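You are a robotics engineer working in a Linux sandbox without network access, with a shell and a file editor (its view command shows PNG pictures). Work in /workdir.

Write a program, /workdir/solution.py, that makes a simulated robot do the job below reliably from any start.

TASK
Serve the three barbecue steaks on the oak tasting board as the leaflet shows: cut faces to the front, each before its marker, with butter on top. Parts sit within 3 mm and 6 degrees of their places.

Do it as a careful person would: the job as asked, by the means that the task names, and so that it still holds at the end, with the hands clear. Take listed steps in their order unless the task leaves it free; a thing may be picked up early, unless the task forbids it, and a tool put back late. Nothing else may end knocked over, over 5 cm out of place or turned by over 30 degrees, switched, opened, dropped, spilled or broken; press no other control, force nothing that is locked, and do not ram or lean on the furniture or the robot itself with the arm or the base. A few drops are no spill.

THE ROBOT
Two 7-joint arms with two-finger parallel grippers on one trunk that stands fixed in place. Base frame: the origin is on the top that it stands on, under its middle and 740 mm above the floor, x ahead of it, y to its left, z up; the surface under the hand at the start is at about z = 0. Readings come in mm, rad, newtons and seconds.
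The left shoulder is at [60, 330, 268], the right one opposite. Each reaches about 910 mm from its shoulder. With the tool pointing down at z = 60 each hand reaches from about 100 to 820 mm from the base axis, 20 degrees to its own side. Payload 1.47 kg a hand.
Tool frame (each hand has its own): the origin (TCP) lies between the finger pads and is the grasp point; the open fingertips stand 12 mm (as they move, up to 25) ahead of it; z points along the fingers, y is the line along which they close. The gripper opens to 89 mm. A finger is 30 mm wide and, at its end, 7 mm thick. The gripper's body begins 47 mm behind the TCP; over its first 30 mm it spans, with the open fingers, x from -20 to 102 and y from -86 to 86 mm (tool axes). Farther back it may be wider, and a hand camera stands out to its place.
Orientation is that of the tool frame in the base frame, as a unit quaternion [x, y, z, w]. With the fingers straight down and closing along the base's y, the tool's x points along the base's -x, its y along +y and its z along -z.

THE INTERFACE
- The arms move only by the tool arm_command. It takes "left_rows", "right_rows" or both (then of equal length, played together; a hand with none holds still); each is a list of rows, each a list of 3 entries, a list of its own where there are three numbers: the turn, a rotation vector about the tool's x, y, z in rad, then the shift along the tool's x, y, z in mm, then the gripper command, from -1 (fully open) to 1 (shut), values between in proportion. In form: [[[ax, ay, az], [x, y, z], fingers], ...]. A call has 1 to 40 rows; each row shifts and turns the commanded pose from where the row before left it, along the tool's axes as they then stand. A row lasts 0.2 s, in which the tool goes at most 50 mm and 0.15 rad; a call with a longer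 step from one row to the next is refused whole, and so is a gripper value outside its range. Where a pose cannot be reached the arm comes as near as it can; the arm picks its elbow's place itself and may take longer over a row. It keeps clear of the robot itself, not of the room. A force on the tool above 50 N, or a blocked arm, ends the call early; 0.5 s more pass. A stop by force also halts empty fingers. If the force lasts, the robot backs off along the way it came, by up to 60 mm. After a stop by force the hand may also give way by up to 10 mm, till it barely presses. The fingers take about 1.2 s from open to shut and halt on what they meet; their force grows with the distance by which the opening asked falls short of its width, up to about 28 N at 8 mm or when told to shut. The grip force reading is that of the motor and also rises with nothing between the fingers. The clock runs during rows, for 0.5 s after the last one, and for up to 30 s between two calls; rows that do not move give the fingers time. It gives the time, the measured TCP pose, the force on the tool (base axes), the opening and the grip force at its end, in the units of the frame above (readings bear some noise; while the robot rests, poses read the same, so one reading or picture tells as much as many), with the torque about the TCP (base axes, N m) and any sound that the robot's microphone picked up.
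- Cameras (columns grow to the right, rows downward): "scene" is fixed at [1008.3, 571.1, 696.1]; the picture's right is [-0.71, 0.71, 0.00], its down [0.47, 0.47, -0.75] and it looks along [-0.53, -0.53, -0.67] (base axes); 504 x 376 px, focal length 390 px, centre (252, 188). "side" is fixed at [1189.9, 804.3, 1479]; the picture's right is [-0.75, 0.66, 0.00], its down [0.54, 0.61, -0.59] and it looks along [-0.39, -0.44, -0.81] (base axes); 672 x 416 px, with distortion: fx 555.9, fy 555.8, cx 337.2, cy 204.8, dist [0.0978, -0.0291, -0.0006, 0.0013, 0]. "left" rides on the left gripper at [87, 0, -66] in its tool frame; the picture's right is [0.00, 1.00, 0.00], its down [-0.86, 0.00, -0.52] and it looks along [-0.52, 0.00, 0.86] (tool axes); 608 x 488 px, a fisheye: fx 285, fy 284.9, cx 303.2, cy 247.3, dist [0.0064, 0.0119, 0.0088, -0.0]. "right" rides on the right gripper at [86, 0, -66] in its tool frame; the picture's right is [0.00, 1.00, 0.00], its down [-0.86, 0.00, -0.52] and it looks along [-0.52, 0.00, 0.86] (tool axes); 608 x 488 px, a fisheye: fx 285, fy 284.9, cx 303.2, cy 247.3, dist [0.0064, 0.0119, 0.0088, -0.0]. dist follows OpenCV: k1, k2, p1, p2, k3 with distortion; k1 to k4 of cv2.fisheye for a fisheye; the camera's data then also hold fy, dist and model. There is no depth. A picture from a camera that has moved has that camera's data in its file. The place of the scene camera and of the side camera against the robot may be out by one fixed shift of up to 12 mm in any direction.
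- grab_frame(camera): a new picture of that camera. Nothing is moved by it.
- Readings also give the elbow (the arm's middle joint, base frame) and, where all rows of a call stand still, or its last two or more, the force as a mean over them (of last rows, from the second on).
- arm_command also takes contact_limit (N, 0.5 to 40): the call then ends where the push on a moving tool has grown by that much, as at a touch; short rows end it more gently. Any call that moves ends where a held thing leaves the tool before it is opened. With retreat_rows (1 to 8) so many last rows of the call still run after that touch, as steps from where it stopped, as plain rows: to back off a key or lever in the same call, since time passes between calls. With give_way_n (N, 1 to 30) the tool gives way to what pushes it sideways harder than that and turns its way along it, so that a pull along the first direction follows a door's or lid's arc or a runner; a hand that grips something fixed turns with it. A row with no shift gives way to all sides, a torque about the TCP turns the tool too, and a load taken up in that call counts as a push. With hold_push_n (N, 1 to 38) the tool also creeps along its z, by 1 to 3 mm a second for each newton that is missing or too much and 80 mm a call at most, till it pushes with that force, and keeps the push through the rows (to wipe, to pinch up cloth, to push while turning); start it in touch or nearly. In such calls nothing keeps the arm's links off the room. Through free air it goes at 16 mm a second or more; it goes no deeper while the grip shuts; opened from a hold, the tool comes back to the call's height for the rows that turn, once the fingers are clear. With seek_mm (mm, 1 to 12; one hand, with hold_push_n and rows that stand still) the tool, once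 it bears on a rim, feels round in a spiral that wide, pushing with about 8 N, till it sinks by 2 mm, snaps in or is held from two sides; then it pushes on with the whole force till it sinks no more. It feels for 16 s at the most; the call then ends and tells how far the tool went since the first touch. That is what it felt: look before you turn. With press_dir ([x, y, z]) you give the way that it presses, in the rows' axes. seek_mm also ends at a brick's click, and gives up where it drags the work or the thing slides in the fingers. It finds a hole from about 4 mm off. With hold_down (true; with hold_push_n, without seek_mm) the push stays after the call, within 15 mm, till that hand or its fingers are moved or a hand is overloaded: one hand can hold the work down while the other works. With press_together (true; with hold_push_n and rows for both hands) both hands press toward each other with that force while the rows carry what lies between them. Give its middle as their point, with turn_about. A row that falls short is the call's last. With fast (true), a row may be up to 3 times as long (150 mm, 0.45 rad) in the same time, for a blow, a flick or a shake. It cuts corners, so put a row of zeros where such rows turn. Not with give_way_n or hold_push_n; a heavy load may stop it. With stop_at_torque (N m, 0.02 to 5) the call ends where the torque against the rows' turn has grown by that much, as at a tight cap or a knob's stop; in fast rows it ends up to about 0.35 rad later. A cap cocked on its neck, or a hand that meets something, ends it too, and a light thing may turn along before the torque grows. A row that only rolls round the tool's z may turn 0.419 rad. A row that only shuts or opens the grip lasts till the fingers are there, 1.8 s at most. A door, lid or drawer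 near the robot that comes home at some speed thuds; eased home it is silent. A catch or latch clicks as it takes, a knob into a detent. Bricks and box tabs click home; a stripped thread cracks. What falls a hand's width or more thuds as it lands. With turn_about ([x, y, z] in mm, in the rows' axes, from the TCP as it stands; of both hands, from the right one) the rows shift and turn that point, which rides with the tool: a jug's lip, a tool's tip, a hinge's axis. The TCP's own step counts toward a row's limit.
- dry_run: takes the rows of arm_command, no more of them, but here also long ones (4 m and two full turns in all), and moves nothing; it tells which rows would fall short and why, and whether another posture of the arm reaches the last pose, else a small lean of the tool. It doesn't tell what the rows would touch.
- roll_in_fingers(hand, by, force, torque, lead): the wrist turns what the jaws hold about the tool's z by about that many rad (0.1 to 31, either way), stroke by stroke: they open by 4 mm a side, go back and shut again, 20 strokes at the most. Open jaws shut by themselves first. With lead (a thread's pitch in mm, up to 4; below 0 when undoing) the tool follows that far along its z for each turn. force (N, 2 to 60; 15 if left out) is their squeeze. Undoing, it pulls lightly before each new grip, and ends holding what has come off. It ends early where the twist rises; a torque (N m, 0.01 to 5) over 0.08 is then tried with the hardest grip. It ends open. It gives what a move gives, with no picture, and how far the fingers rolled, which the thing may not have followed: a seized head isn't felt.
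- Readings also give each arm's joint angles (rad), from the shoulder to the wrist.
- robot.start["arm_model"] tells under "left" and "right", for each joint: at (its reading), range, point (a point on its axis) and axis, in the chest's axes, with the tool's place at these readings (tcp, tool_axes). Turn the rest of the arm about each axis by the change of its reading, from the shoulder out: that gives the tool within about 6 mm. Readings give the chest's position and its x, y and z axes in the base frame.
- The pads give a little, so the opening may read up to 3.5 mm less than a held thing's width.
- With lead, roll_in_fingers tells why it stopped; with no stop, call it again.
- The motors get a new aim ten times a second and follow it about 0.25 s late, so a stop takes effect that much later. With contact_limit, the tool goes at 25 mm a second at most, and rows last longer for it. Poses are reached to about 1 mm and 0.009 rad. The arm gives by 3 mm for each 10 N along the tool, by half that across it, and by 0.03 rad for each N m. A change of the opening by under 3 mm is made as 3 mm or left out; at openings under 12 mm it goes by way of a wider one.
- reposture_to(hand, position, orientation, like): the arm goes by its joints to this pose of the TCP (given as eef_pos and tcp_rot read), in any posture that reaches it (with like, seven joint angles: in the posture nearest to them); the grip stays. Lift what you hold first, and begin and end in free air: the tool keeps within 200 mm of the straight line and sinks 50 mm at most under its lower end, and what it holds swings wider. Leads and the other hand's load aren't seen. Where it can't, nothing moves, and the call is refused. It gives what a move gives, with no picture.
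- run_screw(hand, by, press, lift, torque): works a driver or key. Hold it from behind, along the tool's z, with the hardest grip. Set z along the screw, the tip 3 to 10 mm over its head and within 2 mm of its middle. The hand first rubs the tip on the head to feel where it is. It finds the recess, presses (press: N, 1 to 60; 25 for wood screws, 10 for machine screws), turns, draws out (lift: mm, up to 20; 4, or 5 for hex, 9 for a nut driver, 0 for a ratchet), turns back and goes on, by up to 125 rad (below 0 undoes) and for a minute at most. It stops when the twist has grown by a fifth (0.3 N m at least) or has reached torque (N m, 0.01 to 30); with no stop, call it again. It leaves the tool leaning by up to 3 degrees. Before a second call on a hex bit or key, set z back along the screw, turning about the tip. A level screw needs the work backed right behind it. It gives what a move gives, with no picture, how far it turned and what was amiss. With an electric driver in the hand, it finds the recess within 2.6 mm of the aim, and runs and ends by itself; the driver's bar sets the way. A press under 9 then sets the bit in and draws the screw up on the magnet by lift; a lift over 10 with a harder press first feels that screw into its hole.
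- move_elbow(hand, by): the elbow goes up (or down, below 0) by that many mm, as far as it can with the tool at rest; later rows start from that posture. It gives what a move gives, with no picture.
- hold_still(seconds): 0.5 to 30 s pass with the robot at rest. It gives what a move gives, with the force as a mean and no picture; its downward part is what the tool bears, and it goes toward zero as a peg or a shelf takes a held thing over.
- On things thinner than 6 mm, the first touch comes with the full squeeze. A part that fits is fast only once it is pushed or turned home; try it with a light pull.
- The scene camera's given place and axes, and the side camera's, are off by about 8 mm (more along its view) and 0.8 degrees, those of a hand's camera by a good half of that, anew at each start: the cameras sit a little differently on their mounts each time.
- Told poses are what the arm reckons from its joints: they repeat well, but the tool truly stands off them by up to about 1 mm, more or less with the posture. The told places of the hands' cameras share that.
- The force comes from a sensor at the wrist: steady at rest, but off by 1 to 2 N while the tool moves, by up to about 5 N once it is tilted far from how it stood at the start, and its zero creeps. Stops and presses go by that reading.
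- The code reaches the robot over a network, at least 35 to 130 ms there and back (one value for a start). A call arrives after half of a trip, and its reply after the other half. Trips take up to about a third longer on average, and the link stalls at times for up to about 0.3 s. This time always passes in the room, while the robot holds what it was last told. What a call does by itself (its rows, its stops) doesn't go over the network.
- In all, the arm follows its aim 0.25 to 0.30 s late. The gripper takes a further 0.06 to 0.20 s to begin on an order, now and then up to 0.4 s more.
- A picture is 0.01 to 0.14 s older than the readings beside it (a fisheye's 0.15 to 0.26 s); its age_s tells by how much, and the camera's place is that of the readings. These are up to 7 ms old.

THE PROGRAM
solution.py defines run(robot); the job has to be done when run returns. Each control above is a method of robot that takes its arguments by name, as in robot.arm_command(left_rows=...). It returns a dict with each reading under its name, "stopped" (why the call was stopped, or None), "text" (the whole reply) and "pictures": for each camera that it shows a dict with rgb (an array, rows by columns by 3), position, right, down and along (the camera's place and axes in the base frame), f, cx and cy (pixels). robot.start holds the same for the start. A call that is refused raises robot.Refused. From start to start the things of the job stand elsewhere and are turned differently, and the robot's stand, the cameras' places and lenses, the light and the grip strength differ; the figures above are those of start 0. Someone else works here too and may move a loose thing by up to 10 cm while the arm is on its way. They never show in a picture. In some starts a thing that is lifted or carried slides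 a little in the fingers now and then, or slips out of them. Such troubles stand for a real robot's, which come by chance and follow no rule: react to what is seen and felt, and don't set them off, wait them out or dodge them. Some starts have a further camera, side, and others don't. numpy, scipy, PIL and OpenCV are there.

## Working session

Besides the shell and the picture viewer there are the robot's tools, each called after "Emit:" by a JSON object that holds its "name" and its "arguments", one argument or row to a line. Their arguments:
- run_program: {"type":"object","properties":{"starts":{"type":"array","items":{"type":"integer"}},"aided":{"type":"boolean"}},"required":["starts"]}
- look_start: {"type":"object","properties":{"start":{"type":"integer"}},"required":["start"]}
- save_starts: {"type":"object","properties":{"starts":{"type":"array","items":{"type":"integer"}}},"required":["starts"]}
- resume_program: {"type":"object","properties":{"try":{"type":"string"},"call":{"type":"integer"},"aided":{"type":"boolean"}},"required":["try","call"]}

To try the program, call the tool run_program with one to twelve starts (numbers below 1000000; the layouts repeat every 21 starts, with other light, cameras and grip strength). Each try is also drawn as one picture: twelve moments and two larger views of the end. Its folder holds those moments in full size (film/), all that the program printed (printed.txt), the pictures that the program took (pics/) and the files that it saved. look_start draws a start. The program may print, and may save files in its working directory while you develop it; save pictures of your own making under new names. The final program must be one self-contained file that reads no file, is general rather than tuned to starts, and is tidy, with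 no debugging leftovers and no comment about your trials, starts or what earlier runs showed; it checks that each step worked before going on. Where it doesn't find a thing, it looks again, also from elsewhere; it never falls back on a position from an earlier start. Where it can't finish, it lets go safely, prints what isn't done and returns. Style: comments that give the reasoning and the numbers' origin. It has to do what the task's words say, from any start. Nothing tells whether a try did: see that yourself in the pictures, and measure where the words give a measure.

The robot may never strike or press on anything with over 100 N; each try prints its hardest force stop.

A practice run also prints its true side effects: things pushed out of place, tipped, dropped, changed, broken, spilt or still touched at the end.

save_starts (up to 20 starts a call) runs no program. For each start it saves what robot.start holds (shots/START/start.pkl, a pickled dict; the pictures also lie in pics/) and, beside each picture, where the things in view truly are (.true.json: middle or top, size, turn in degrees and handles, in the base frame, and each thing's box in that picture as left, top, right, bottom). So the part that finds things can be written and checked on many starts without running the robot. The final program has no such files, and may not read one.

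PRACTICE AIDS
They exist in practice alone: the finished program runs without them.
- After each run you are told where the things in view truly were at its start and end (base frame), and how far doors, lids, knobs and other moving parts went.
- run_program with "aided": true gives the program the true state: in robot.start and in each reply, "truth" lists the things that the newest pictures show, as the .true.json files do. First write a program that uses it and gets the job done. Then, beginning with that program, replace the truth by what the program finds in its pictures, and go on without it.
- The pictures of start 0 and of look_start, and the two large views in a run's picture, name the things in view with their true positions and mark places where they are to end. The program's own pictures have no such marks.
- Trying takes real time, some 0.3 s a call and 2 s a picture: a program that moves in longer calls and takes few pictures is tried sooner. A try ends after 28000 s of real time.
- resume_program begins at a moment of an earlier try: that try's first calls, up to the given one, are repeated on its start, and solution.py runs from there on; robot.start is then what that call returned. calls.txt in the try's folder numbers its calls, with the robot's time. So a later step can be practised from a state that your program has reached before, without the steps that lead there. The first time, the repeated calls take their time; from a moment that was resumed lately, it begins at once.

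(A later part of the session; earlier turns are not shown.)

```bash
cd /workdir && cat src/f_plan.py
```

```text
# ---------------------------------------------------------------- planning

class Relief:
    """Heights of everything on the table, widened by 2, 8 and 16 mm for three grades of clearance."""

    CELL, LOW, HIGH = 2, np.array([100, -800]), np.array([800, 800])

    def __init__(self, things):
        grid = np.mgrid[self.LOW[0]:self.HIGH[0]:self.CELL, self.LOW[1]:self.HIGH[1]:self.CELL].transpose(1, 2, 0)
        heights = np.zeros(grid.shape[:2], np.float32)
        for thing in things:
            if thing.name != "table":
                low, high = np.sort(self.cells(moved(thing.pose, thing.shape.corners)), axis=0)[[0, -1]]
                window = np.s_[low[0]:high[0] + 1, low[1]:high[1] + 1]
                tops = ground(grid[window].reshape(-1, 2), [thing]).reshape(heights[window].shape)
                heights[window] = np.maximum(heights[window], tops)
        self.heights = {radius: cv2.dilate(heights, cv2.getStructuringElement(cv2.MORPH_ELLIPSE, (radius + 1,) * 2))
                        for radius in (0, 2, 8, 16)}

    def cells(self, points):
        return ((np.clip(points[..., :2], self.LOW, self.HIGH - self.CELL) - self.LOW) / self.CELL + 0.5).astype(int)

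    def under(self, points, radius):
        cells = self.cells(points)
        return self.heights[radius][cells[..., 0], cells[..., 1]]

    def room(self, poses, points, radius):
        """For each pose, how far the lowest of the points that ride on it is above the relief."""
        placed = np.float32(points) @ np.float32(poses[:, :3, :3].transpose(0, 2, 1)) + np.float32(poses[:, None, :3, 3])
        return (placed[..., 2] - self.under(placed, radius)).min(1)


@lru_cache(maxsize=None)
def hand_points(opening):
    """Points on the edges of the finger pads, and points on the rest of the hand."""
    def wire(solids, spacing):
        return np.vstack([np.linspace(a, b, ceil(norm(a - b) / spacing) + 1) for solid in solids for a, b in solid.edges])

    solids = gripper(opening)
    rest = np.vstack([wire(solids[4:-1], 14)] + [solid.skin(18) for solid in solids[4:]])
    return np.unique(wire(solids[:4], 5), axis=0), rest[np.unique(rest // 6, axis=0, return_index=True)[1]]


class Grip:
    """A way to hold a part: between which faces (axis, width), where, and how far the fingertips may go past that."""

    def __init__(self, axis, width, height, depths, shut=None, cost=0.0, thin=False):
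        self.axis, self.width, self.centre, self.depths, self.cost = axis, width, height * Z, depths, cost
        self.thin = thin  # the pads only get at a narrow edge: with their tips, or with a corner if the hand leans
        self.soft = shut is not None
        self.shut = shut if self.soft else max(width - 8, 0)
        self.wide = max(width + 10, 16)

    def holds(self, opening):
        """Whether an opening shows that the jaws have halted on the part."""
        return (self.shut + 0.6 if self.soft else self.width - 2.5) < opening < self.width + 3

    def tools(self, both_ways):
        """Tool poses in the part's frame, pitched and shifted in steps, each with a cost for being unusual."""
        base, both_ways = turn(swing(Y, self.axis)), both_ways or self.axis is Z
        poses, costs = [], []
        sides = (0, -10, 10, -15, 15) if self.thin else (0, -5, 5, -10, 10)
        for flip, pitch, side, depth in itertools.product((0, 180)[:1 + both_ways], range(-180, 180, 15), sides, self.depths):
            poses.append(shift(*self.centre) @ base @ about(Z, flip) @ about(Y, pitch) @ DOWN
                         @ shift(side, 0, depth - fingertip(self.width)))
            costs.append(self.cost + abs(side) / 10 + self.depths.index(depth) / 2)
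        return np.array(poses), np.array(costs)


# A deep grip lets a part slide a long way before it is lost, but the fingertips have to stay above the pocket or
# the dish's rim when the part is seated. Steak and butter dent from 7 N on, so the jaws are asked for only a little
# less than their width, which squeezes them with about 5 N. The later grips serve for parts that lie on their side.
GRIPS = {DISH: [Grip(X, 58, 14, (5, 3, 1))], BUTTER: [Grip(X, 24, 6, (3.5, 1.5, -0.5), shut=21)],
         BOTTLE: [Grip(Y, 32, 80, (9, 4, 0))] + [Grip(X, 56, height, (11, 7, 4), cost=0.7) for height in (50, 78, 22)],
         MILL: [Grip(X, 38, 74, (12, 6, -9)), Grip(X, 37, 49, (12, 8, 5), cost=0.3), Grip(X, 42, 12, (12, 8, 5), cost=1)],
         BRUSH: [Grip(X, 22, 118, (22, 14, 6)), Grip(X, 12, 62, (5, 3), cost=1)],
         **{kind: [Grip(X, 44, 20, (4.5, 2.5, 0.5), shut=41.4), Grip(Y, 73, 2, (10, 7, 4), shut=70.4, cost=3)]
            for kind in STEAKS},
         **{kind: [Grip(Y, 4, 42, (14, 6, -1)), Grip(Y, 4, 12, (4,), cost=2), Grip(X, 46, 52, (8, 0), cost=2, thin=True),
                   Grip(X, 24, 20, (0,), cost=3, thin=True), Grip(X, 24, 7, (0,), cost=4, thin=True),
                   Grip(Z, 64, 32, (0, -3), cost=4, thin=True)] for kind in MARKERS},
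         **{kind: [Grip(X, 44, 23, (12, 9, 6))] for kind in DIPS}}


class Holds:
    """All ways to hold a part at any of some poses, with what they cost for leaning and for coming near things."""

    def __init__(self, kind, poses, others, lean_cost=0.5, alike=True):
        self.poses = np.array(poses)
        around = Relief(others)
        beside = Relief(others + [Thing(kind.name, kind, poses[0])]) if alike else around
        self.rise = 50 if np.ptp(moved(poses[0], kind.corners)[:, 2]) < 70 else 80
        self.styles, tools, costs = [], [], []
        for grip in GRIPS[kind]:
            local, unusual = grip.tools(kind.fold == 1)
            self.styles += [(grip, tool) for tool in local]
            tools.append(self.poses @ local[:, None])
            tilt = np.degrees(np.arccos(np.clip(-tools[-1][..., 2, 2], -1, 1)))
            cost = np.where(tilt < 62, unusual[:, None] / 2 + lean_cost * (tilt / 20 + (tilt / 50) ** 2), np.inf)
            (pads, rest), (shut_pads, _) = hand_points(grip.wide), hand_points(grip.width)
            for relief, points, radius, need, price in (
                    (around, shut_pads, 2, 0.7, np.inf), (beside, pads, 2, 0.7, np.inf), (around, rest, 8, 5, np.inf),
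                    (beside, rest, 0, 3, np.inf), (around, pads, 8, 0.7, 0.4), (around, rest, 16, 8, 0.6)):
                still = np.isfinite(cost)
                cost[still] += np.where(relief.room(tools[-1][still], points, radius) > need, 0, price)
            costs.append(cost)
        self.tools, self.costs, self.relief = np.vstack(tools), np.vstack(costs), around

    def best(self, arm, style):
        """The cost and the part's pose for the handiest way in which an arm can use a style."""
        least, pose = np.inf, None
        for k in np.argsort(self.costs[style]):
            cost, tool = self.costs[style, k], self.tools[style, k]
            if cost >= least:
                break
            if arm.reaches(tool) and arm.reaches(shift(z=self.rise) @ tool):
                joints = arm.posture(tool)
                cost += 0.06 * joints[6] ** 2 + max(0, 1 - arm.elbow_room(joints) / 15)
                cost += sum(2 for failed in arm.shunned if norm((tool - failed)[:2, 3]) < 40 and gap(tool, failed)[1] < 25)
                if cost < least and self.forearm_clear(arm.chain(joints)[1]):
                    least, pose = cost, self.poses[k]
        return least, pose

    def forearm_clear(self, points):
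        line = np.vstack([np.linspace(points[3], points[4], 12), points[5]])
        return self.relief.room(np.array([shift(x, y) for x in (-45, 45) for y in (-45, 45)]), line, 16).min() > 75


class Route:
    """One arm's cheapest way to take a part from one pose to another without changing its grip."""

    def __init__(self, thing, picks, places, arms, place=None):
        self.thing, self.place, self.cost = thing, place, np.inf
        bounds = picks.costs.min(1) + places.costs.min(1)
        for style in np.argsort(bounds):
            if bounds[style] + 0.3 >= self.cost:
                break
            for arm in arms:
                cost, start = picks.best(arm, style)
                more, goal = places.best(arm, style) if start is not None else (np.inf, None)
                if goal is not None:
                    cost += more + norm(start[:3, 3] - arm.shoulder) / 1000
                    if cost < self.cost:
                        self.cost, self.arm, self.style, self.start, self.goal = cost, arm, style, start, goal
                        self.grip, self.tool = picks.styles[style]

    def plus(self, cost):
        self.cost += cost
        return self


def cheapest(routes):
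    return min(routes, key=lambda route: route.cost)


def free_spots(kind, things, near):
    """Two level, empty places for a part, near a point; a tall part is kept a hand's width from all else."""
    spots = np.mgrid[330:680:25, -640:641:25].reshape(2, -1).T
    relief = Relief(things)

    def round_spots(radius):
        return spots[:, None] + np.vstack([circle(2 * r, 0)[:, :2] for r in np.linspace(5, radius, ceil(radius / 20))])

    foot, space = round_spots(np.ptp(kind.corners, axis=0).max() / 2 + 15), round_spots(135 if kind.high[2] > 70 else 80)
    level = relief.under(foot, 0).min(1)
    free = (relief.under(foot, 8).max(1) < level + 1) & (relief.under(space, 16).max(1) < 12)
    free &= ground(round_spots(110).reshape(-1, 2), things[:1]).reshape(len(spots), -1).min(1) > -1
    # An arm has the most ways to hold a part about 480 mm from its shoulder.
    stretch = abs(np.hypot(spots[:, 0] - 60, abs(spots[:, 1]) - 330) - 480)
    chosen = []
    for k in np.argsort(norm(spots - near[:2], axis=1) + stretch):
        if free[k] and len(chosen) < 2 and all(norm(spots[k] - spot[:2]) > 100 for spot in chosen):
            chosen.append(np.r_[spots[k], level[k]])
    return chosen


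def laid(kind, spot, attitude):
    """Poses at all headings for a part on a spot. One that will only fall into place there is let go 2 mm up."""
    corners = moved(attitude, kind.corners - kind.middle)
    height = 2 * (kind is BUTTER and lean(attitude) > 1) - corners[:, 2].min()
    flips = (0, 180) if lean(attitude) > 1 and kind.fold != 1 else (0,)
    return [shift(*spot + height * Z) @ about(Z, yaw) @ attitude @ about(Z, flip) @ shift(*-kind.middle)
            for yaw in range(0, 360, 30) for flip in flips]


REGRIP = 1.5  # what setting a part down and taking it again costs, as much as leaning the hand by 15 degrees


def detour(thing, picks, others, arms, goals=None, target=None):
    """The cheapest first leg of a way over free spots: on to the goals, or just out of the way if there are none."""
    kind, stands = thing.shape, thing.shape not in (*MARKERS, BRUSH)
    spots = free_spots(kind, others + [thing], thing.centre)
    if goals:
        spots += [spot for spot in free_spots(kind, others, target[:3, 3]) if all(norm(spot - old) > 100 for old in spots)]

    def leg(start, end):
        return Route(thing, start, end, arms)

    def at(spot, attitude):
        return Holds(kind, laid(kind, spot, attitude), others, alike=False)

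    routes = [leg(picks, picks).plus(np.inf)]
    for spot in spots:
        # Butter and steak are too low to be laid flat by a leaning hand, but they fall flat from 40 degrees.
        upright = [at(spot, attitude) for attitude in kind.attitudes if stands and lean(attitude) < 60]
        finish = leg(upright[0], goals).cost + REGRIP if goals and stands else 0
        routes += [leg(picks, landing).plus(finish + (k > 0) / 2) for k, landing in enumerate(upright)]
        for attitude in kind.attitudes:
            if lean(attitude) > 60 and (lean(thing.pose) > 60 or not stands):
                lying, rest = at(spot, attitude), 0
                if goals:
                    onward = cheapest([leg(lying, goals)] + [leg(lying, landing).plus(finish + 0.5) for landing in upright])
                    rest = onward.cost + REGRIP
                    if rest < np.inf:
                        routes.append(leg(picks, Holds(kind, kind.equivalents(onward.start), others)).plus(rest))
                routes.append(leg(picks, lying).plus(rest + 3 * REGRIP))  # at a heading that may need yet another move
    if thing.fallen and cheapest(routes).cost == np.inf:
        # Set down just as it leans, it falls into one of its usual ways of lying, with room all round it.
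        routes += [leg(picks, at(spot, shift(*-thing.pose[:3, 3]) @ thing.pose)).plus(50) for spot in spots]
    return cheapest(routes)
```

```bash
cd /workdir && cat src/g_scout.py
```

```text
# ---------------------------------------------------------------- moving about and looking

def camera_at(place, yaw, pitch=0):
    """The tool pose that puts the camera at a place, looking down and along a heading."""
    return shift(*place) @ about(Z, yaw) @ about(Y, pitch) @ DOWN @ shift(*-MOUNT[:3, 3])


class Scout:
    """Knows what is where on the table, moves the arms clear of it, and looks to keep that knowledge true."""

    def __init__(self, robot, places):
        self.arms = [Arm(robot, side) for side in ("left", "right")]
        self.places = places
        self.things = [slab("table", oblong(1400, 1400, 0), -30, 0)]
        self.lost = [Thing(kind.name, kind) for kind in [LEAFLET, *TRAYS] + [place.kind for place in places]]
        self.board = None

    def others(self, *things):
        return [other for other in self.things if other not in things]

    def parts(self):
        """The parts that are known and not in a hand."""
        return [thing for thing in self.others(*[arm.load for arm in self.arms]) if thing.shape in GRIPS]

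    def on_board(self, thing):
        return bool(np.all(abs(moved(inv(self.board.pose), thing.centre)[:2]) < BOARD.high[:2]))

    def nearer_arm(self, place):
        return self.arms[int(place[1] < 0)]

    def obstacles(self, arm):
        """A lost thing may still be about where it was."""
        return Relief(self.others(arm.load) + [thing for thing in self.lost if thing.pose is not None])

    @staticmethod
    def outline(arm):
        """Points on the hand, as it is and as it is told to open, and on what it holds; in the tool's frame."""
        load = [moved(arm.held, arm.load.shape.skin)] if arm.load else []
        return np.vstack([*hand_points(round(arm.opening)), *hand_points(round(arm.asked)), *load])

    @staticmethod
    def slack(arm):
        """About how far the load can slide down and still be in the fingers."""
        tips = moved(arm.pose, hand_points(round(arm.opening))[0])[:, 2].min()
        return min(moved(arm.pose @ arm.held, arm.load.shape.corners)[:, 2].max() - tips, 34)

    def move(self, arm, goal):
        for other in self.arms:
            if other is not arm and gap(other.pose, other.home)[0] > 20:
                self.cross(other, other.home)
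        self.cross(arm, goal)

    def cross(self, arm, goal, fine=False):
        """Goes up, across and down. A load is kept as low as the things on its way allow, so that it falls only a
        little if it slips; an empty hand arches over the tallest parts, which someone may have moved."""
        if not arm.reaches(goal):
            raise Trouble(f"the {arm.side} arm cannot reach {goal[:3, 3].round()}")
        way, points = arm.line(arm.aim, goal), self.outline(arm)
        margin, radius, pace = (2.5, 2, 6) if fine else (max(18, self.slack(arm)), 16, 30) if arm.load else (18, 16, 45)
        along = 10.0 * np.arange(len(way))
        way[:, 1, 3] -= arm.sign * np.maximum(arm.overhang(way) - abs(along[:, None] - along), 0).max(1) * (not fine)
        floor = np.minimum(1.5 * np.minimum(along, along[::-1]), 160) * (arm.load is None)
        if any(thing.shape in TALL for thing in self.lost):
            floor = 160
        heights = way[:, 2, 3] + np.maximum(margin - self.obstacles(arm).room(way, points, radius), 0)
        if not fine:
            heights = np.maximum(heights, floor - (points @ way[:, 2, :3].T).min(0))
        # One smooth hump: no steeper than 45 degrees, and with no dips.
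        heights = (heights - abs(along[:, None] - along)).max(1)
        way[:, 2, 3] = np.minimum(np.maximum.accumulate(heights), np.maximum.accumulate(heights[::-1])[::-1])
        legs = [arm.paced(leg, pace) for leg in ([arm.aim, way[0]], way, [way[-1], goal])]
        if fine:
            arm.fly(sum(legs, []))
        else:
            arm.travel(*legs)

    def viewpoint(self, arm, pose):
        """A pose to look from, as near to this one as the things and the arm's reach allow; or None."""
        relief, points = self.obstacles(arm), self.outline(arm)
        outward = unit((pose[:3, 3] - arm.shoulder) * [1, 1, 0])
        for slide in (0, 30, -30, 60, -60, 90, -90, -120, -150):
            there = shift(*slide * outward) @ pose
            there = shift(z=max(20 - relief.room(there[None], points, 16)[0], 0)) @ there
            if arm.reaches(there, back=0.55):
                return there
        return None

    def look(self, arm, pose=None):
        if pose is not None:
            self.move(arm, pose)
        view = arm.picture()
        view.balance(self.things)
        return view

    def look_from(self, arm, poses):
        poses = [self.viewpoint(arm, pose) for pose in poses]
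        return [self.look(arm, pose) for pose in poses if pose is not None]

    def look_over_side(self, arm, nudge=0):
        """Four views from all round the arm's half of the table, from above the leaflet's top."""
        arm.asked, side = OPEN, arm.sign
        return self.look_from(arm, [camera_at((x + nudge, (y - nudge) * side, 350), yaw * side) for x, y, yaw in
                                    ((500, 560, -90), (620, 430, 180), (480, 300, 180), (500, 220, 90))])

    def look_round(self, arm, place, height, turns, slant=10):
        """Views of a place, each from a turn of the wrist and a pitch in degrees, and so far off the vertical."""
        poses = []
        for yaw, pitch in turns:
            heading = arm.bearing(place) + arm.sign * radians(yaw)
            back = height * np.tan(radians(slant - pitch))
            poses.append(camera_at(place + [-back * cos(heading), -back * sin(heading), height], degrees(heading), pitch))
        if not arm.load:
            arm.asked = OPEN
        return self.look_from(arm, poses)

    def look_over_board(self, arm):
        return self.look_round(arm, self.board.centre, 295, ((55, 0), (140, 15), (225, -15), (305, 0)))

    def survey(self):
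        """Finds the table and the board, calibrates both cameras on the board, then finds all else."""
        for arm in self.arms:
            arm.glide(shift(z=max(0, 300 - arm.pose[2, 3])) @ arm.pose, 40)
            arm.reposture(arm.home, arm.posture(arm.home))
        views = []
        for nudge in (0, 30, 60):
            views += [view for arm in self.arms for view in self.look_over_side(arm, nudge)]
            for view in views:
                view.expect([])
            self.things = wide_area(views, "table", -30, 0, 0) or self.things[:1]
            for arm in self.arms:
                arm.end = (arm.sign * self.things[0].shape.corners[:, 1]).max()
            for self.board in search([BOARD], views, self.things):
                rounds = [(arm, self.look_over_board(arm)) for arm in self.arms[::-1]]
                if all([calibrate(arm, some, self.board, self.things) for arm, some in rounds]):
                    views += [view for _, some in rounds for view in some]
                    self.things.append(self.board)
                    for view in views:
                        view.expect(self.things)
                    self.things += wide_area(views, "cloth", 0, 60, 18)
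                    self.find(views)
                    return
        self.board = None
        raise Trouble("the board was not found")

    def seats(self, kind):
        """The poses in which a kind may rest in its places. A marker has play enough in its slot to lean."""
        leans = [shift(z=8) @ about(X, angle) @ shift(z=-8) for angle in ((0, -3, 3) if kind in MARKERS else (0,))]
        return [(self.board.pose @ place.pose @ rock, not place.on) for place in self.places if place.kind is kind for rock in leans]

    def find(self, views, region=EVERYWHERE):
        """Looks for all lost things in some views."""
        found = []
        fallen = any(thing.fallen for thing in self.lost)
        for new in search([thing.shape for thing in self.lost], views, self.things, region, fallen):
            found.append(next(thing for thing in self.lost if thing.shape is new.shape))
            found[-1].pose = new.pose
            self.lost.remove(found[-1])
        self.things += found
        for thing in found:
            if thing.shape in GRIPS:
                refit(thing, best_views(views, thing.centre, 5), self.things, self.seats(thing.shape), (3, 2, 2))
            elif thing.shape is LEAFLET:
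                for arm in self.arms:
                    arm.fence = moved(thing.pose, LEAFLET_EDGES)
        log("find", found=found, lost=[thing.name for thing in self.lost], views=views)

    def lose(self, thing):
        thing.checked, thing.fallen = False, True
        if thing in self.things:
            self.things.remove(thing)
            self.lost.append(thing)

    def look_again(self):
        """Looks for what is lost: first round where it was last, then over the whole table."""
        for thing in list(self.lost):
            if thing in self.lost and thing.pose is not None:
                place = thing.centre * [1, 1, 0]
                views = self.look_round(self.nearer_arm(place), place, 270, ((60, 0), (140, 10), (220, -15), (300, 0)))
                self.find(views, (place[:2] - 200, place[:2] + 200))
        if self.lost:
            nudge = RANDOM.uniform(0, 60)
            self.find([view for arm in self.arms for view in self.look_over_side(arm, nudge) + self.look_over_board(arm)])

    def see_board(self, arm, views):
        """Fits the board anew, with all that rides on it: the arms' errors vary from place to place, and the
        board slides under a push of some 8 N. False if it had to be looked for."""
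        riders = [thing for thing in self.parts() if self.on_board(thing)]
        seen = Thing(BOARD.name, BOARD, self.board.pose)
        share = fit(seen, views, self.others(self.board), (3, 3, 0.7, 0.2, 0.2, 0.6), (10, 6, 4, 3, 2))
        log("board", share=share, moved=inv(self.board.pose) @ seen.pose)
        if share < 0.35:
            found = search([BOARD], self.look_over_board(arm), self.others(self.board, *riders))
            if not found:
                raise Trouble("the board is not where it was")
            # Filled pockets no longer tell which way round it lies, but nobody turns it right round.
            seen.pose = min((spun(BOARD, found[0].pose, angle) for angle in (0, 180)), key=lambda pose: gap(pose, self.board.pose)[1])
        change = seen.pose @ inv(self.board.pose)
        for thing in riders + [self.board]:
            thing.pose = change @ thing.pose
        return share >= 0.35

    def close_poses(self, arm, thing, tool):
        """Two poses to see a part from: just above a pose of the tool, and with an upright hand to one side."""
        pads = hand_points(round(arm.asked))[0]
        rise = max(40, 14 - Relief([thing]).room(tool[None], pads, 16)[0])
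        upright = shift(*tool[:3, 3]) @ turn(swing(tool[:3, 2], -Z)) @ shift(*-tool[:3, 3]) @ tool
        wishes = [upright @ shift(-back, side, -rise - 50) for back in (50, 0) for side in (85, -85)]
        asides = [(gap(wish, pose)[0] // 20, k, pose) for k, wish in enumerate(wishes)
                  if (pose := self.viewpoint(arm, wish)) is not None]
        return [shift(z=rise) @ tool] + [pose for _, _, pose in sorted(asides)[:1]]

    def examine(self, arm, thing, views):
        """Fits a part to close views, and gives it up for lost if they do not show it."""
        if not views or self.on_board(thing) and not self.see_board(arm, views):
            raise Trouble(f"the {thing.name} could not be checked")
        kind, others, seats = thing.shape, self.others(thing), self.seats(thing.shape)
        for view in views:
            view.expect(others)

        def mark(guess):
            return refit(guess, views, others, seats) + 0.2 * odds(guess, views), guess

        # From afar, a small part's tilt can be taken wrongly, so it is also looked for afresh.
        guesses = [mark(Thing(kind.name, kind, thing.pose))]
        if not (guesses[0][0] > 0.5 and any(kind.off(guesses[0][1].pose, seat)[0] < 3 for seat, _ in seats)):
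            region = thing.centre[:2] - 30, thing.centre[:2] + 30
            guesses += map(mark, search([kind], views, others, region, thing.fallen or guesses[0][0] < 0.55))
        best, guess = max(guesses, key=lambda item: item[0])
        log("examine", thing=guess, marks=[item[0] for item in guesses], odds=[odds(guess, [view]) for view in views],
            change=kind.off(guess.pose, thing.pose), at=inv(self.board.pose) @ guess.pose, views=views,
            names=[odds(Thing(other.name, other, guess.pose), views) for family in FAMILIES if kind in family for other in family])
        # Glossy parts mirror the board and the hand casts a shadow, so colours count only where they flatly disagree.
        if best < (0.25 if kind in TALL else 0.35) or min(odds(guess, [view]) for view in views) < -1.2:
            self.lose(thing)
            raise Trouble(f"the {thing.name} is not where it was")
        thing.pose, thing.checked = guess.pose, True
        if kind is BUTTER:
            turn_flecks_up(thing, views)

    def examine_from_round(self, thing):
        """A close look at a part from three sides, low enough to see an upright face."""
        arm = self.nearer_arm(thing.centre)
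        self.examine(arm, thing, self.look_round(arm, thing.centre, 150, ((70, 0), (180, 0), (290, 0)), slant=35))

    def review(self):
        """Looks over the board and marks the parts on it that may have been disturbed."""
        arm = self.nearer_arm(self.board.centre)
        views = self.look_over_board(arm)
        if not self.see_board(arm, views):
            views = self.look_over_board(arm)
        for thing in filter(self.on_board, self.parts()):
            seen = Thing(thing.name, thing.shape, thing.pose)
            share = fit(seen, views, self.others(thing), (2, 2, 0.05, 0.01, 0.01, 3), (5, 3, 2))
            distance, angle = thing.shape.off(seen.pose, thing.pose)
            log("review", thing=thing.name, share=share, distance=distance, angle=angle, views=views)
            if share < 0.2 or distance > 1.8 or angle > 4:
                thing.checked = False
```

```bash
cd /workdir && cat src/h_cook.py; cat devtail.py
```

```text
# ---------------------------------------------------------------- the job

class Place:
    """Where a part belongs on the board, the height of the rim that it has to pass, and what it lies on."""

    def __init__(self, kind, x, y, z, rim=BOARD_TOP, on=None):
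        self.kind, self.pose, self.rim, self.on = kind, shift(x, y, z), rim, on
        # The task allows 3 mm and 6 degrees. Part of that is kept for the error of seeing, less where a pocket
        # leaves the part under a mm of play anyway.
        self.limits = (2.2, 4.5) if on else (2.6, 5.2)


def leaflet_places():
    """The leaflet's steps in their order. Its columns run from rare to well done, each with a marker behind
    and a dip in front; the butter sits in the middle of the steak's top, 5 mm behind that of the dish."""
    dishes = [Place(DISH, x, 12, 15) for x in COLUMNS]
    steaks = [Place(kind, x, 12, 20, 33, on) for kind, x, on in zip(STEAKS, COLUMNS, dishes)]
    butter = [Place(BUTTER, x, 17, 48.5, 48.5, on) for x, on in zip(COLUMNS, steaks)]
    markers = [Place(kind, x, 86, 6) for kind, x in zip(MARKERS, COLUMNS)]
    dips = [Place(kind, x, -74, 14) for kind, x in zip(DIPS, COLUMNS)]
    tools = [Place(BOTTLE, 124, 72, 6), Place(MILL, 124, 0, 8), Place(BRUSH, 124, -68, 0)]
    return dishes + steaks + butter + markers + dips + tools


class Cook(Scout):
    """Serves the places one by one."""

    def __init__(self, robot):
        super().__init__(robot, leaflet_places())
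        self.troubles = Trouble, robot.Refused

    def nearest(self, place, within):
        """The part of the right kind that is so near to a place, or None."""
        goal = self.board.pose @ place.pose
        offs = {thing: place.kind.off(thing.pose, goal)[0] for thing in self.parts() if thing.shape is place.kind}
        return min((thing for thing in offs if offs[thing] < within), key=offs.get, default=None)

    def served(self, place):
        """The part that was seen to sit in a place, or None."""
        thing = self.board and self.nearest(place, place.limits[0])
        square = thing and place.kind.off(thing.pose, self.board.pose @ place.pose)[1] < place.limits[1]
        return thing if square and thing.checked else None

    # ------------------------------------------------------------ choosing what to move

    def burden(self, thing, *ignored):
        """The topmost part that lies on a thing or in its room, or None."""
        points = moved(thing.pose, (thing.shape.skin - thing.shape.middle) * 0.85 + thing.shape.middle)
        above = [other for other in self.parts() if other not in (thing, *ignored) and other.centre[2] > thing.pose[2, 3]
                 and np.any(ground(points, [other]) > points[:, 2] + 2)]
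        return max(above, key=lambda other: other.centre[2], default=None)

    def holds_on(self, thing, *ignored):
        return Holds(thing.shape, thing.shape.equivalents(thing.pose), self.others(thing, *ignored))

    def aside(self, thing):
        """A route that clears a part out of the way, or first what lies on it."""
        thing = self.burden(thing) or thing
        return detour(thing, self.holds_on(thing), self.others(thing), self.arms)

    def plan(self, place, favourite=None):
        """The next move toward serving a place: straight there if that is easy, else whatever is best."""
        kind, goal = place.kind, self.board.pose @ place.pose
        there, taken = self.nearest(place, 15), [self.nearest(other, 15) for other in self.places]
        spare = [there] if there else [thing for thing in self.parts() if thing.shape is kind and thing not in taken]
        if not spare:
            raise Stuck(f"no {kind.name} was found")
        beneath = [self.served(below) for below in (place.on, place.on and place.on.on) if below]
        stray = self.burden(Thing(kind.name, kind, goal), there, *beneath)
        if stray:
            return self.aside(stray)
        direct, options = [], []
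        for thing in spare:
            burden = self.burden(thing, *beneath)
            if burden:
                direct.append(self.aside(burden).plus(4))
            else:
                picks, goals = self.holds_on(thing), Holds(kind, kind.equivalents(goal), self.others(thing), lean_cost=1)
                direct.append(Route(thing, picks, goals, self.arms, place).plus(-1.5 * (thing is favourite)))
                options.append((thing, picks, goals))
        if cheapest(direct).cost < 6:
            return cheapest(direct)
        routes = direct
        for thing, picks, goals in options:
            routes.append(detour(thing, picks, self.others(thing), self.arms, goals, goal))
            # The bottle and the mill stand firmly anywhere, so they may make room for the hand; so may what fell.
            for other in self.parts():
                near = min(norm(other.centre - thing.centre), norm(other.centre - goal[:3, 3])) < 250
                if near and (other.shape in (BOTTLE, MILL) or other.fallen) and other not in (thing, *taken):
                    rest = self.others(thing, other)
                    freed = self.holds_on(thing, other), Holds(kind, kind.equivalents(goal), rest, lean_cost=1)
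                    then = Route(thing, *freed, self.arms).cost
                    if then == np.inf:
                        then = detour(thing, freed[0], rest, self.arms, freed[1], goal).cost
                    routes.append(self.aside(other).plus(then + REGRIP))
        return cheapest(routes)

    # ------------------------------------------------------------ handling

    def pick(self, route):
        """Takes a part that the hand is already over."""
        arm, grip, thing, tool = route.arm, route.grip, route.thing, route.start @ route.tool
        self.cross(arm, shift(z=arm.aim[2, 3] - tool[2, 3]) @ tool, fine=True)
        arm.trim(tool, np.zeros(3), 0.5)
        thing.checked = False
        if not arm.feel(arm.pose[2, 3] - tool[2, 3], 4, 5) and arm.pose[2, 3] > tool[2, 3] + 1.5:
            arm.rise(40)
            arm.shunned.append(tool)
            raise Trouble(f"the fingers met something on their way to the {thing.name}")
        arm.trim(tool, np.zeros(3), 0.4)
        # An edge of 4 mm leaves no room for errors in height, so the fingertips feel for what it lies on. They
        # reach a mm farther as they close.
        if grip.thin and not arm.feel(5, 2, 0.6):
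            log("touched", z=arm.pose[2, 3] - tool[2, 3], force=arm.force)
            arm.glide(shift(z=1) @ arm.aim, 5)
        arm.grip(grip.shut)
        log("grip", thing=thing, miss=(inv(tool) @ arm.pose)[:3, 3], opening=arm.opening, squeeze=arm.squeeze, force=arm.force)
        if not grip.holds(arm.opening):
            self.let_go(arm, grip)
            arm.shunned.append(tool)
            raise Trouble(f"the fingers did not close on the {thing.name}")
        # The jaws have centred the part and turned its faces square to them.
        held = inv(arm.pose) @ route.start
        held = turn(swing(held[:3, :3] @ route.tool[:3, 1], Y)) @ held
        held[1, 3] -= moved(held, grip.centre)[1]
        arm.load, arm.held = thing, held

    @staticmethod
    def let_go(arm, grip):
        arm.load = None
        arm.grip(grip.wide)
        arm.rise(20)

    def sight(self, arm, grip, view, sideways):
        """Sees how far the part has slid along the jaws. It slides downward, so it can only be off sideways if it
        was turned over or pushed meanwhile; one view tells that less surely, and it has to fit clearly better."""
        thing, others = arm.load, self.others(arm.load)
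        frame = arm.pose @ shift(*moved(arm.held, grip.centre))
        frame = frame @ turn(Y * atan2(-frame[2, 0], -frame[2, 2]))  # z as nearly downward as the jaws allow

        def fitted(x, z, play, reaches, belief):
            guess = Thing(thing.name, thing.shape, frame @ shift(x, 0, z) @ inv(frame) @ thing.pose)
            return belief * fit(guess, [view], others, (play, 0.01, 4, 0.01, 0.01, 0.01), reaches, frame), guess.pose

        guesses = [fitted(0, 0, 0.01, (2.5, 2), 1)]
        guesses += [fitted(0, z, 0.01, (5, 3, 2), 0.9) for z in np.arange(2, self.slack(arm), 3)]
        if sideways:
            guesses += [fitted(x, z, 4, (8, 5, 3, 2), 0.75) for x in range(-12, 13, 6) for z in (0, 6, 12)]
        best = int(np.argmax([share for share, _ in guesses]))
        log("sight", thing=thing, marks=[guesses[0][0], guesses[best][0]], slid=(inv(frame) @ guesses[best][1] @ inv(thing.pose) @ frame)[:3, 3],
            sideways=sideways, held=arm.held, views=[view])
        thing.pose = guesses[best][1]
        arm.held = inv(arm.pose) @ thing.pose

    def lower(self, arm, grip, goal, depth):
        """Lowers the held part to its goal, which lies so deep under a rim; gives the height that it is short of it."""
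        def left():
            if not grip.holds(arm.opening):
                raise Trouble("the fingers have lost their hold")
            return arm.load.pose[2, 3] - goal[2, 3]

        tool = goal @ inv(arm.held)
        self.cross(arm, shift(z=max(left(), depth + 5)) @ tool, fine=True)
        if not arm.feel(left() - depth - 5, 4, 4) and left() > depth + 7:
            return left()
        arm.trim(tool, arm.held[:3, 3], 0.25)
        log("lower", miss=(arm.load.pose[:3, 3] - goal[:3, 3]), depth=depth)
        # Soft food is brought to its height and no farther; anything else till it is felt to rest.
        arm.feel(left() + (0 if grip.soft else 10), 3, 1.5)
        log("felt", left=left(), force=arm.force, stopped=bool(arm.stopped))
        # Feeling round would turn a marker that is held by its edges; it is tapped down beside its slot instead.
        for aside in (1.1, -1.1, 2.2, -2.2, 3.3, -3.3, 4.4, -4.4):
            if depth and grip.thin and left() > depth - 2:
                arm.rise(3)
                there = shift(*aside * goal[:3, 1] + (arm.aim[2, 3] - tool[2, 3]) * Z) @ tool
                arm.glide(there, 5)
                arm.trim(there, arm.held[:3, 3], 0.25)
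                arm.feel(left() + 5, 2, 1)
                log("tapped", aside=aside, left=left(), force=arm.force)
        if depth and not grip.soft:
            # A firm push lets the rounded foot find its way; it stays under what would slide the board.
            if left() > 2:
                arm.feel(left() + 3, 7, 1)
                log("pressed", left=left(), force=arm.force, stopped=bool(arm.stopped))
            if depth / 2 < left() < depth + 3 and not grip.thin:
                arm.seek(4)
                log("sought", left=left(), force=arm.force, off=arm.load.pose[:3, 3] - goal[:3, 3])
        return left()

    def put(self, route, local, sideways):
        """Carries the held part to the route's goal, given in the board's frame if it is a place, and lets go."""
        arm, grip, thing, place = route.arm, route.grip, route.thing, route.place
        depth = place.rim - place.pose[2, 3] if place else 0

        def goal():
            return self.board.pose @ local if place else route.goal

        for _ in range(3):
            # From a little way back, the part's foot is not seen against the rim that it has to enter.
            tool, height = goal() @ inv(arm.held), depth + max(15, self.slack(arm))
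            hover = shift(*height * Z - 15 * unit(tool[:3, 0] * [1, 1, 0])) @ tool
            if not arm.reaches(hover) or self.obstacles(arm).room(hover[None], self.outline(arm), 8)[0] < 5:
                hover = shift(z=height + 10) @ tool
            view = self.look(arm, hover)
            if not grip.holds(arm.opening):
                raise Trouble("the fingers have lost their hold")
            before = arm.held
            self.sight(arm, grip, view, sideways)
            if (not place or self.see_board(arm, [view])) and gap(before, arm.held)[0] < 8:
                break
        # On a free spot, an early touch only shows a slide that the camera missed.
        if self.lower(arm, grip, goal(), depth) > (max(depth / 2, 3.5) if place else 15):
            raise Trouble(f"the {thing.name} did not go down to its place")
        tool = arm.aim
        thing.pose, thing.fallen = goal(), False
        self.let_go(arm, grip)
        return tool

    def carry(self, route):
        """Brings the part that was just taken to its goal; failing that, it is set down where it came from."""
        arm, grip, thing = route.arm, route.grip, route.thing
        local, grasped = inv(self.board.pose) @ route.goal, arm.held
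        turned_over = lean(route.goal @ inv(route.start)) > 45
        for attempt in range(5):
            try:
                arm.rise(20)
                if attempt < 3 and grip.holds(arm.opening):
                    arm.held = grasped  # a slide that was seen wrongly must not spoil the next attempt
                    return self.put(route, local, (turned_over, False, True)[attempt])
                self.move(arm, shift(z=60) @ route.start @ inv(arm.held))
                break
            except self.troubles as trouble:
                log("trouble", text=str(trouble), opening=arm.opening, thing=thing)
                arm.note(arm.robot.hold_still(seconds=0.5))
                if arm.opening < grip.shut + 0.6:
                    self.lose(thing)
                    self.let_go(arm, grip)
                    raise Trouble(f"the {thing.name} slipped out of the fingers") from trouble
                print(trouble)
        arm.feel(moved(thing.pose, thing.shape.corners)[:, 2].min(), 3, 3)
        self.let_go(arm, grip)
        arm.shunned.append(route.goal @ route.tool)
        raise Trouble(f"the {thing.name} was set down again")

    def straighten(self, route, tool):
        """A marker may tip against the side of its slot as it is let go; pinching it once more stands it up."""
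        arm, grip, thing = route.arm, route.grip, route.thing
        arm.asked, thing.checked = grip.wide + 4, False
        self.move(arm, shift(z=45) @ tool)
        arm.trim(tool, np.zeros(3), 0.5)
        if arm.feel(45, 4, 5):
            arm.trim(tool, np.zeros(3), 0.3)
            arm.grip(grip.shut)
            thing.pose = self.board.pose @ route.place.pose
        self.let_go(arm, grip)

    def step(self, place):
        """One move toward serving a place: look closely, plan again with what was seen, take, put and check."""
        doubtful = self.nearest(place, 15)
        if doubtful and not doubtful.checked:
            return self.examine_from_round(doubtful)
        route, seen = self.plan(place), None
        for _ in range(5):
            if route.cost == np.inf:
                if route.thing.checked:
                    raise Stuck(f"there is no way to move the {route.thing.name}")
                return self.examine_from_round(route.thing)
            arm, thing, tool = route.arm, route.thing, route.start @ route.tool
            log("route", thing=thing, cost=route.cost, arm=arm.side, tool=tool, to=route.goal @ route.tool, width=route.grip.width, direct=bool(route.place))
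            if seen and seen[:3] == (arm, thing, route.grip) and np.all(np.less(gap(seen[3], tool), (12, 35))):
                break
            if thing.shape is BUTTER and lean(thing.pose) > 60 and not thing.checked:
                self.examine_from_round(thing)
            else:
                arm.asked = route.grip.wide
                self.examine(arm, thing, [self.look(arm, pose) for pose in self.close_poses(arm, thing, tool)[::-1]])
                seen = arm, thing, route.grip, tool
            if self.served(place):
                return None
            route = self.plan(place, thing)
        else:
            raise Trouble(f"the views of the {route.thing.name} do not agree")
        self.pick(route)
        tool = self.carry(route)
        for retries in (3, 2, 1, 0):
            self.examine(arm, thing, [self.look(arm, pose) for pose in self.close_poses(arm, thing, tool)])
            slotted = thing.shape in MARKERS and self.nearest(place, 4) is thing and not route.grip.thin
            if not (retries and slotted and lean(thing.pose) > 3):
                return None
            self.straighten(route, tool)

    def due(self, place):
        """Whether a place is still to be served and what lies under it is there."""
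        return not self.served(place) and (place.on is None or self.served(place.on) is not None)

    def serve(self, place):
        """Several moves may go to one place, since a part may have to be turned over or something cleared away."""
        sought, troubles = [thing for thing in self.lost if thing.shape is not place.kind], 0
        for _ in range(12):
            if not self.due(place) or troubles > 4:
                return
            try:
                if any(thing not in sought for thing in self.lost):
                    self.look_again()
                    sought = list(self.lost)
                    self.review()  # what fell may have struck something
                else:
                    self.step(place)
            except self.troubles as trouble:
                print(trouble)
                log("trouble", text=str(trouble))
                troubles += 5 if isinstance(trouble, Stuck) else 1

    def serve_all(self):
        """Always works on the earliest of the leaflet's steps, which have three places each. A part that is stuck
        may be freed by serving the others of its step, so it gets a second turn after them."""
        failures = dict.fromkeys(self.places, 0)
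        for _ in range(3 * len(self.places)):
            waiting = [(k // 3, failures[place], k) for k, place in enumerate(self.places) if self.due(place) and failures[place] < 2]
            if not waiting:
                return
            place = self.places[min(waiting)[2]]
            self.serve(place)
            failures[place] += self.due(place)

    def work(self):
        try:
            self.survey()
            for _ in range(4):
                if self.lost:
                    self.look_again()
                self.serve_all()
                self.review()
                if all(map(self.served, self.places)):
                    break
        except self.troubles as trouble:
            print(trouble)
        for arm in self.arms:
            try:
                self.cross(arm, arm.home)
            except self.troubles as trouble:
                print(trouble)
        undone = [place.kind.name for place in self.places if not self.served(place)]
        print("Not in place: " + ", ".join(undone) if undone else "All parts are in their places.")


def run(robot):
    Cook(robot).work()


# ---- dev only
import pickle as _pk, time as _tm, traceback as _tb
_DEV = dict(n=0, cook=None, robot=None, t0=_tm.time(), calls=0, sim=0, truth=[])
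def _fmt(v):
    if isinstance(v, Thing): return v.name + ('@' + _fmt(v.pose) if v.pose is not None else '')
    if isinstance(v, np.ndarray) and v.shape == (4, 4): return '(' + _fmt(v[:3, 3]) + _fmt(np.degrees(turn_of(v))) + ')'
    if isinstance(v, np.ndarray): return '[' + ' '.join(f'{x:.1f}' for x in v.ravel()) + ']'
    if isinstance(v, View): return f'#{v.number}'
    if isinstance(v, (list, tuple)): return '[' + ', '.join(map(_fmt, v)) + ']'
    if isinstance(v, (float, np.floating)): return f'{v:.2f}'
    return str(v)
def _state():
    c = _DEV['cook']
    return dict(things=[(t.name, t.pose, t.shape.corners if t.name in ('table', 'cloth') else None) for t in c.things], mounts={a.side: a.mount for a in c.arms})
def _plain(v):
    return (v.name, v.pose) if isinstance(v, Thing) else v.number if isinstance(v, View) else [_plain(x) for x in v] if isinstance(v, (list, tuple)) else v
def log(tag, **kw):
    with open('log.txt', 'a') as f: print(f"{_DEV['calls']} {_DEV['sim']:.0f}s {tag}", *[f'{k}={_fmt(v)}' for k, v in kw.items()], file=f)
    with open('events.pkl', 'ab') as f:
        _pk.dump(dict(tag=tag, call=_DEV['calls'], state=_state(), truth=_DEV['truth'], **{k: _plain(v) for k, v in kw.items()}), f)
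class _Rec:
    def __init__(s, r): s.r = r; s.start = r.start; s.Refused = r.Refused
    def __getattr__(s, name):
        def call(**kw):
            rep = getattr(s.r, name)(**kw); _DEV['calls'] += 1; _DEV['sim'] = rep.get('time_s', _DEV['sim']); _DEV['truth'] = rep.get('truth', _DEV['truth'])
            _DEV['last'] = rep
            with open('calls.pkl', 'ab') as f: _pk.dump((name, kw, {k: v for k, v in rep.items() if k != 'pictures'}), f)
            if rep.get('stopped') and 'contact_limit' not in kw or 'sound' in rep.get('text', '').lower():
                with open('log.txt', 'a') as f: print(_DEV['calls'], 'REPLY', rep.get('stopped'), [l for l in rep['text'].splitlines() if 'sound' in l.lower()], file=f)
            return rep
        return call
_init = View.__init__
def _vinit(s, picture, arm):
    _init(s, picture, arm); s.number = _DEV['n']; _DEV['n'] += 1
    p = {k: v for k, v in picture.items() if k != 'rgb'}
    with open('views.pkl', 'ab') as f: _pk.dump(dict(p, png=cv2.imencode('.png', s.rgb)[1], tool=arm.pose, side=arm.side, opening=arm.opening, call=_DEV['calls'], state=_state(), truth=_DEV['truth']), f)
View.__init__ = _vinit
_cinit = Cook.__init__
def _ci(s, robot): _DEV['cook'] = s; _cinit(s, robot)
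Cook.__init__ = _ci
_run = run
def run(robot):
    _pk.dump({k: v for k, v in robot.start.items() if k != 'pictures'}, open('start.pkl', 'wb'))
    try: _run(_Rec(robot))
    except Exception: print('\n'.join(l[:140] for l in _tb.format_exc().splitlines() if '^^' not in l and '~~' not in l)[-900:])
    print(f"real {_tm.time() - _DEV['t0']:.0f}s cpu {_tm.process_time():.0f}s sim {_DEV['sim']:.0f}s calls {_DEV['calls']} pics {_DEV['n']}")
import os as _os, json as _js
if _os.path.exists('/workdir/drop.json'):
    _J = _js.load(open('/workdir/drop.json')); _todo = list(_J['drop']); _rng = np.random.default_rng(int(_tm.time() * 1000) % 99999)
    _lp = leaflet_places
    def _serve(s, place, _old=Cook.serve):
        if any(w in place.kind.name.split() for w in _J['only']): _old(s, place)
    def _served(s, place, _old=Cook.served):
        return _old(s, place) if any(w in place.kind.name.split() for w in _J['only']) else True
    if _J["only"]: Cook.served = _served
    def _travel(s, up, across, down, _old=Arm.travel):
        if s.load and s.load.name in _todo and len(across) > 4:
            _todo.remove(s.load.name); s.fly(up + across[:int(len(across) * _rng.uniform(*_J['at']))]); w = s.asked
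            if _J.get('tilt'):
                c = shift(*s.load.centre); ax = s.load.pose[:3, 1] if 'steak' in s.load.name else unit(_rng.normal(size=3) * [1, 1, 0]); a = _rng.uniform(*_J['tilt'])
                g = max((shift(z=_J['lift']) @ c @ about(ax, k * a) @ inv(c) @ s.aim for k in (1, -1)), key=lambda g: s.reaches(g) * 1000 + (g @ MOUNT)[2, 3]); s.glide(shift(z=_J['lift']) @ s.aim, 30); s.glide(g, 30)
            s.grip(min(89, s.opening + (40 if _J.get('tilt') else 14))); s.rise(20); s.grip(w); log('inject', thing=s.load); raise Trouble('injected drop')
        _old(s, up, across, down)
    Arm.travel = _travel
```

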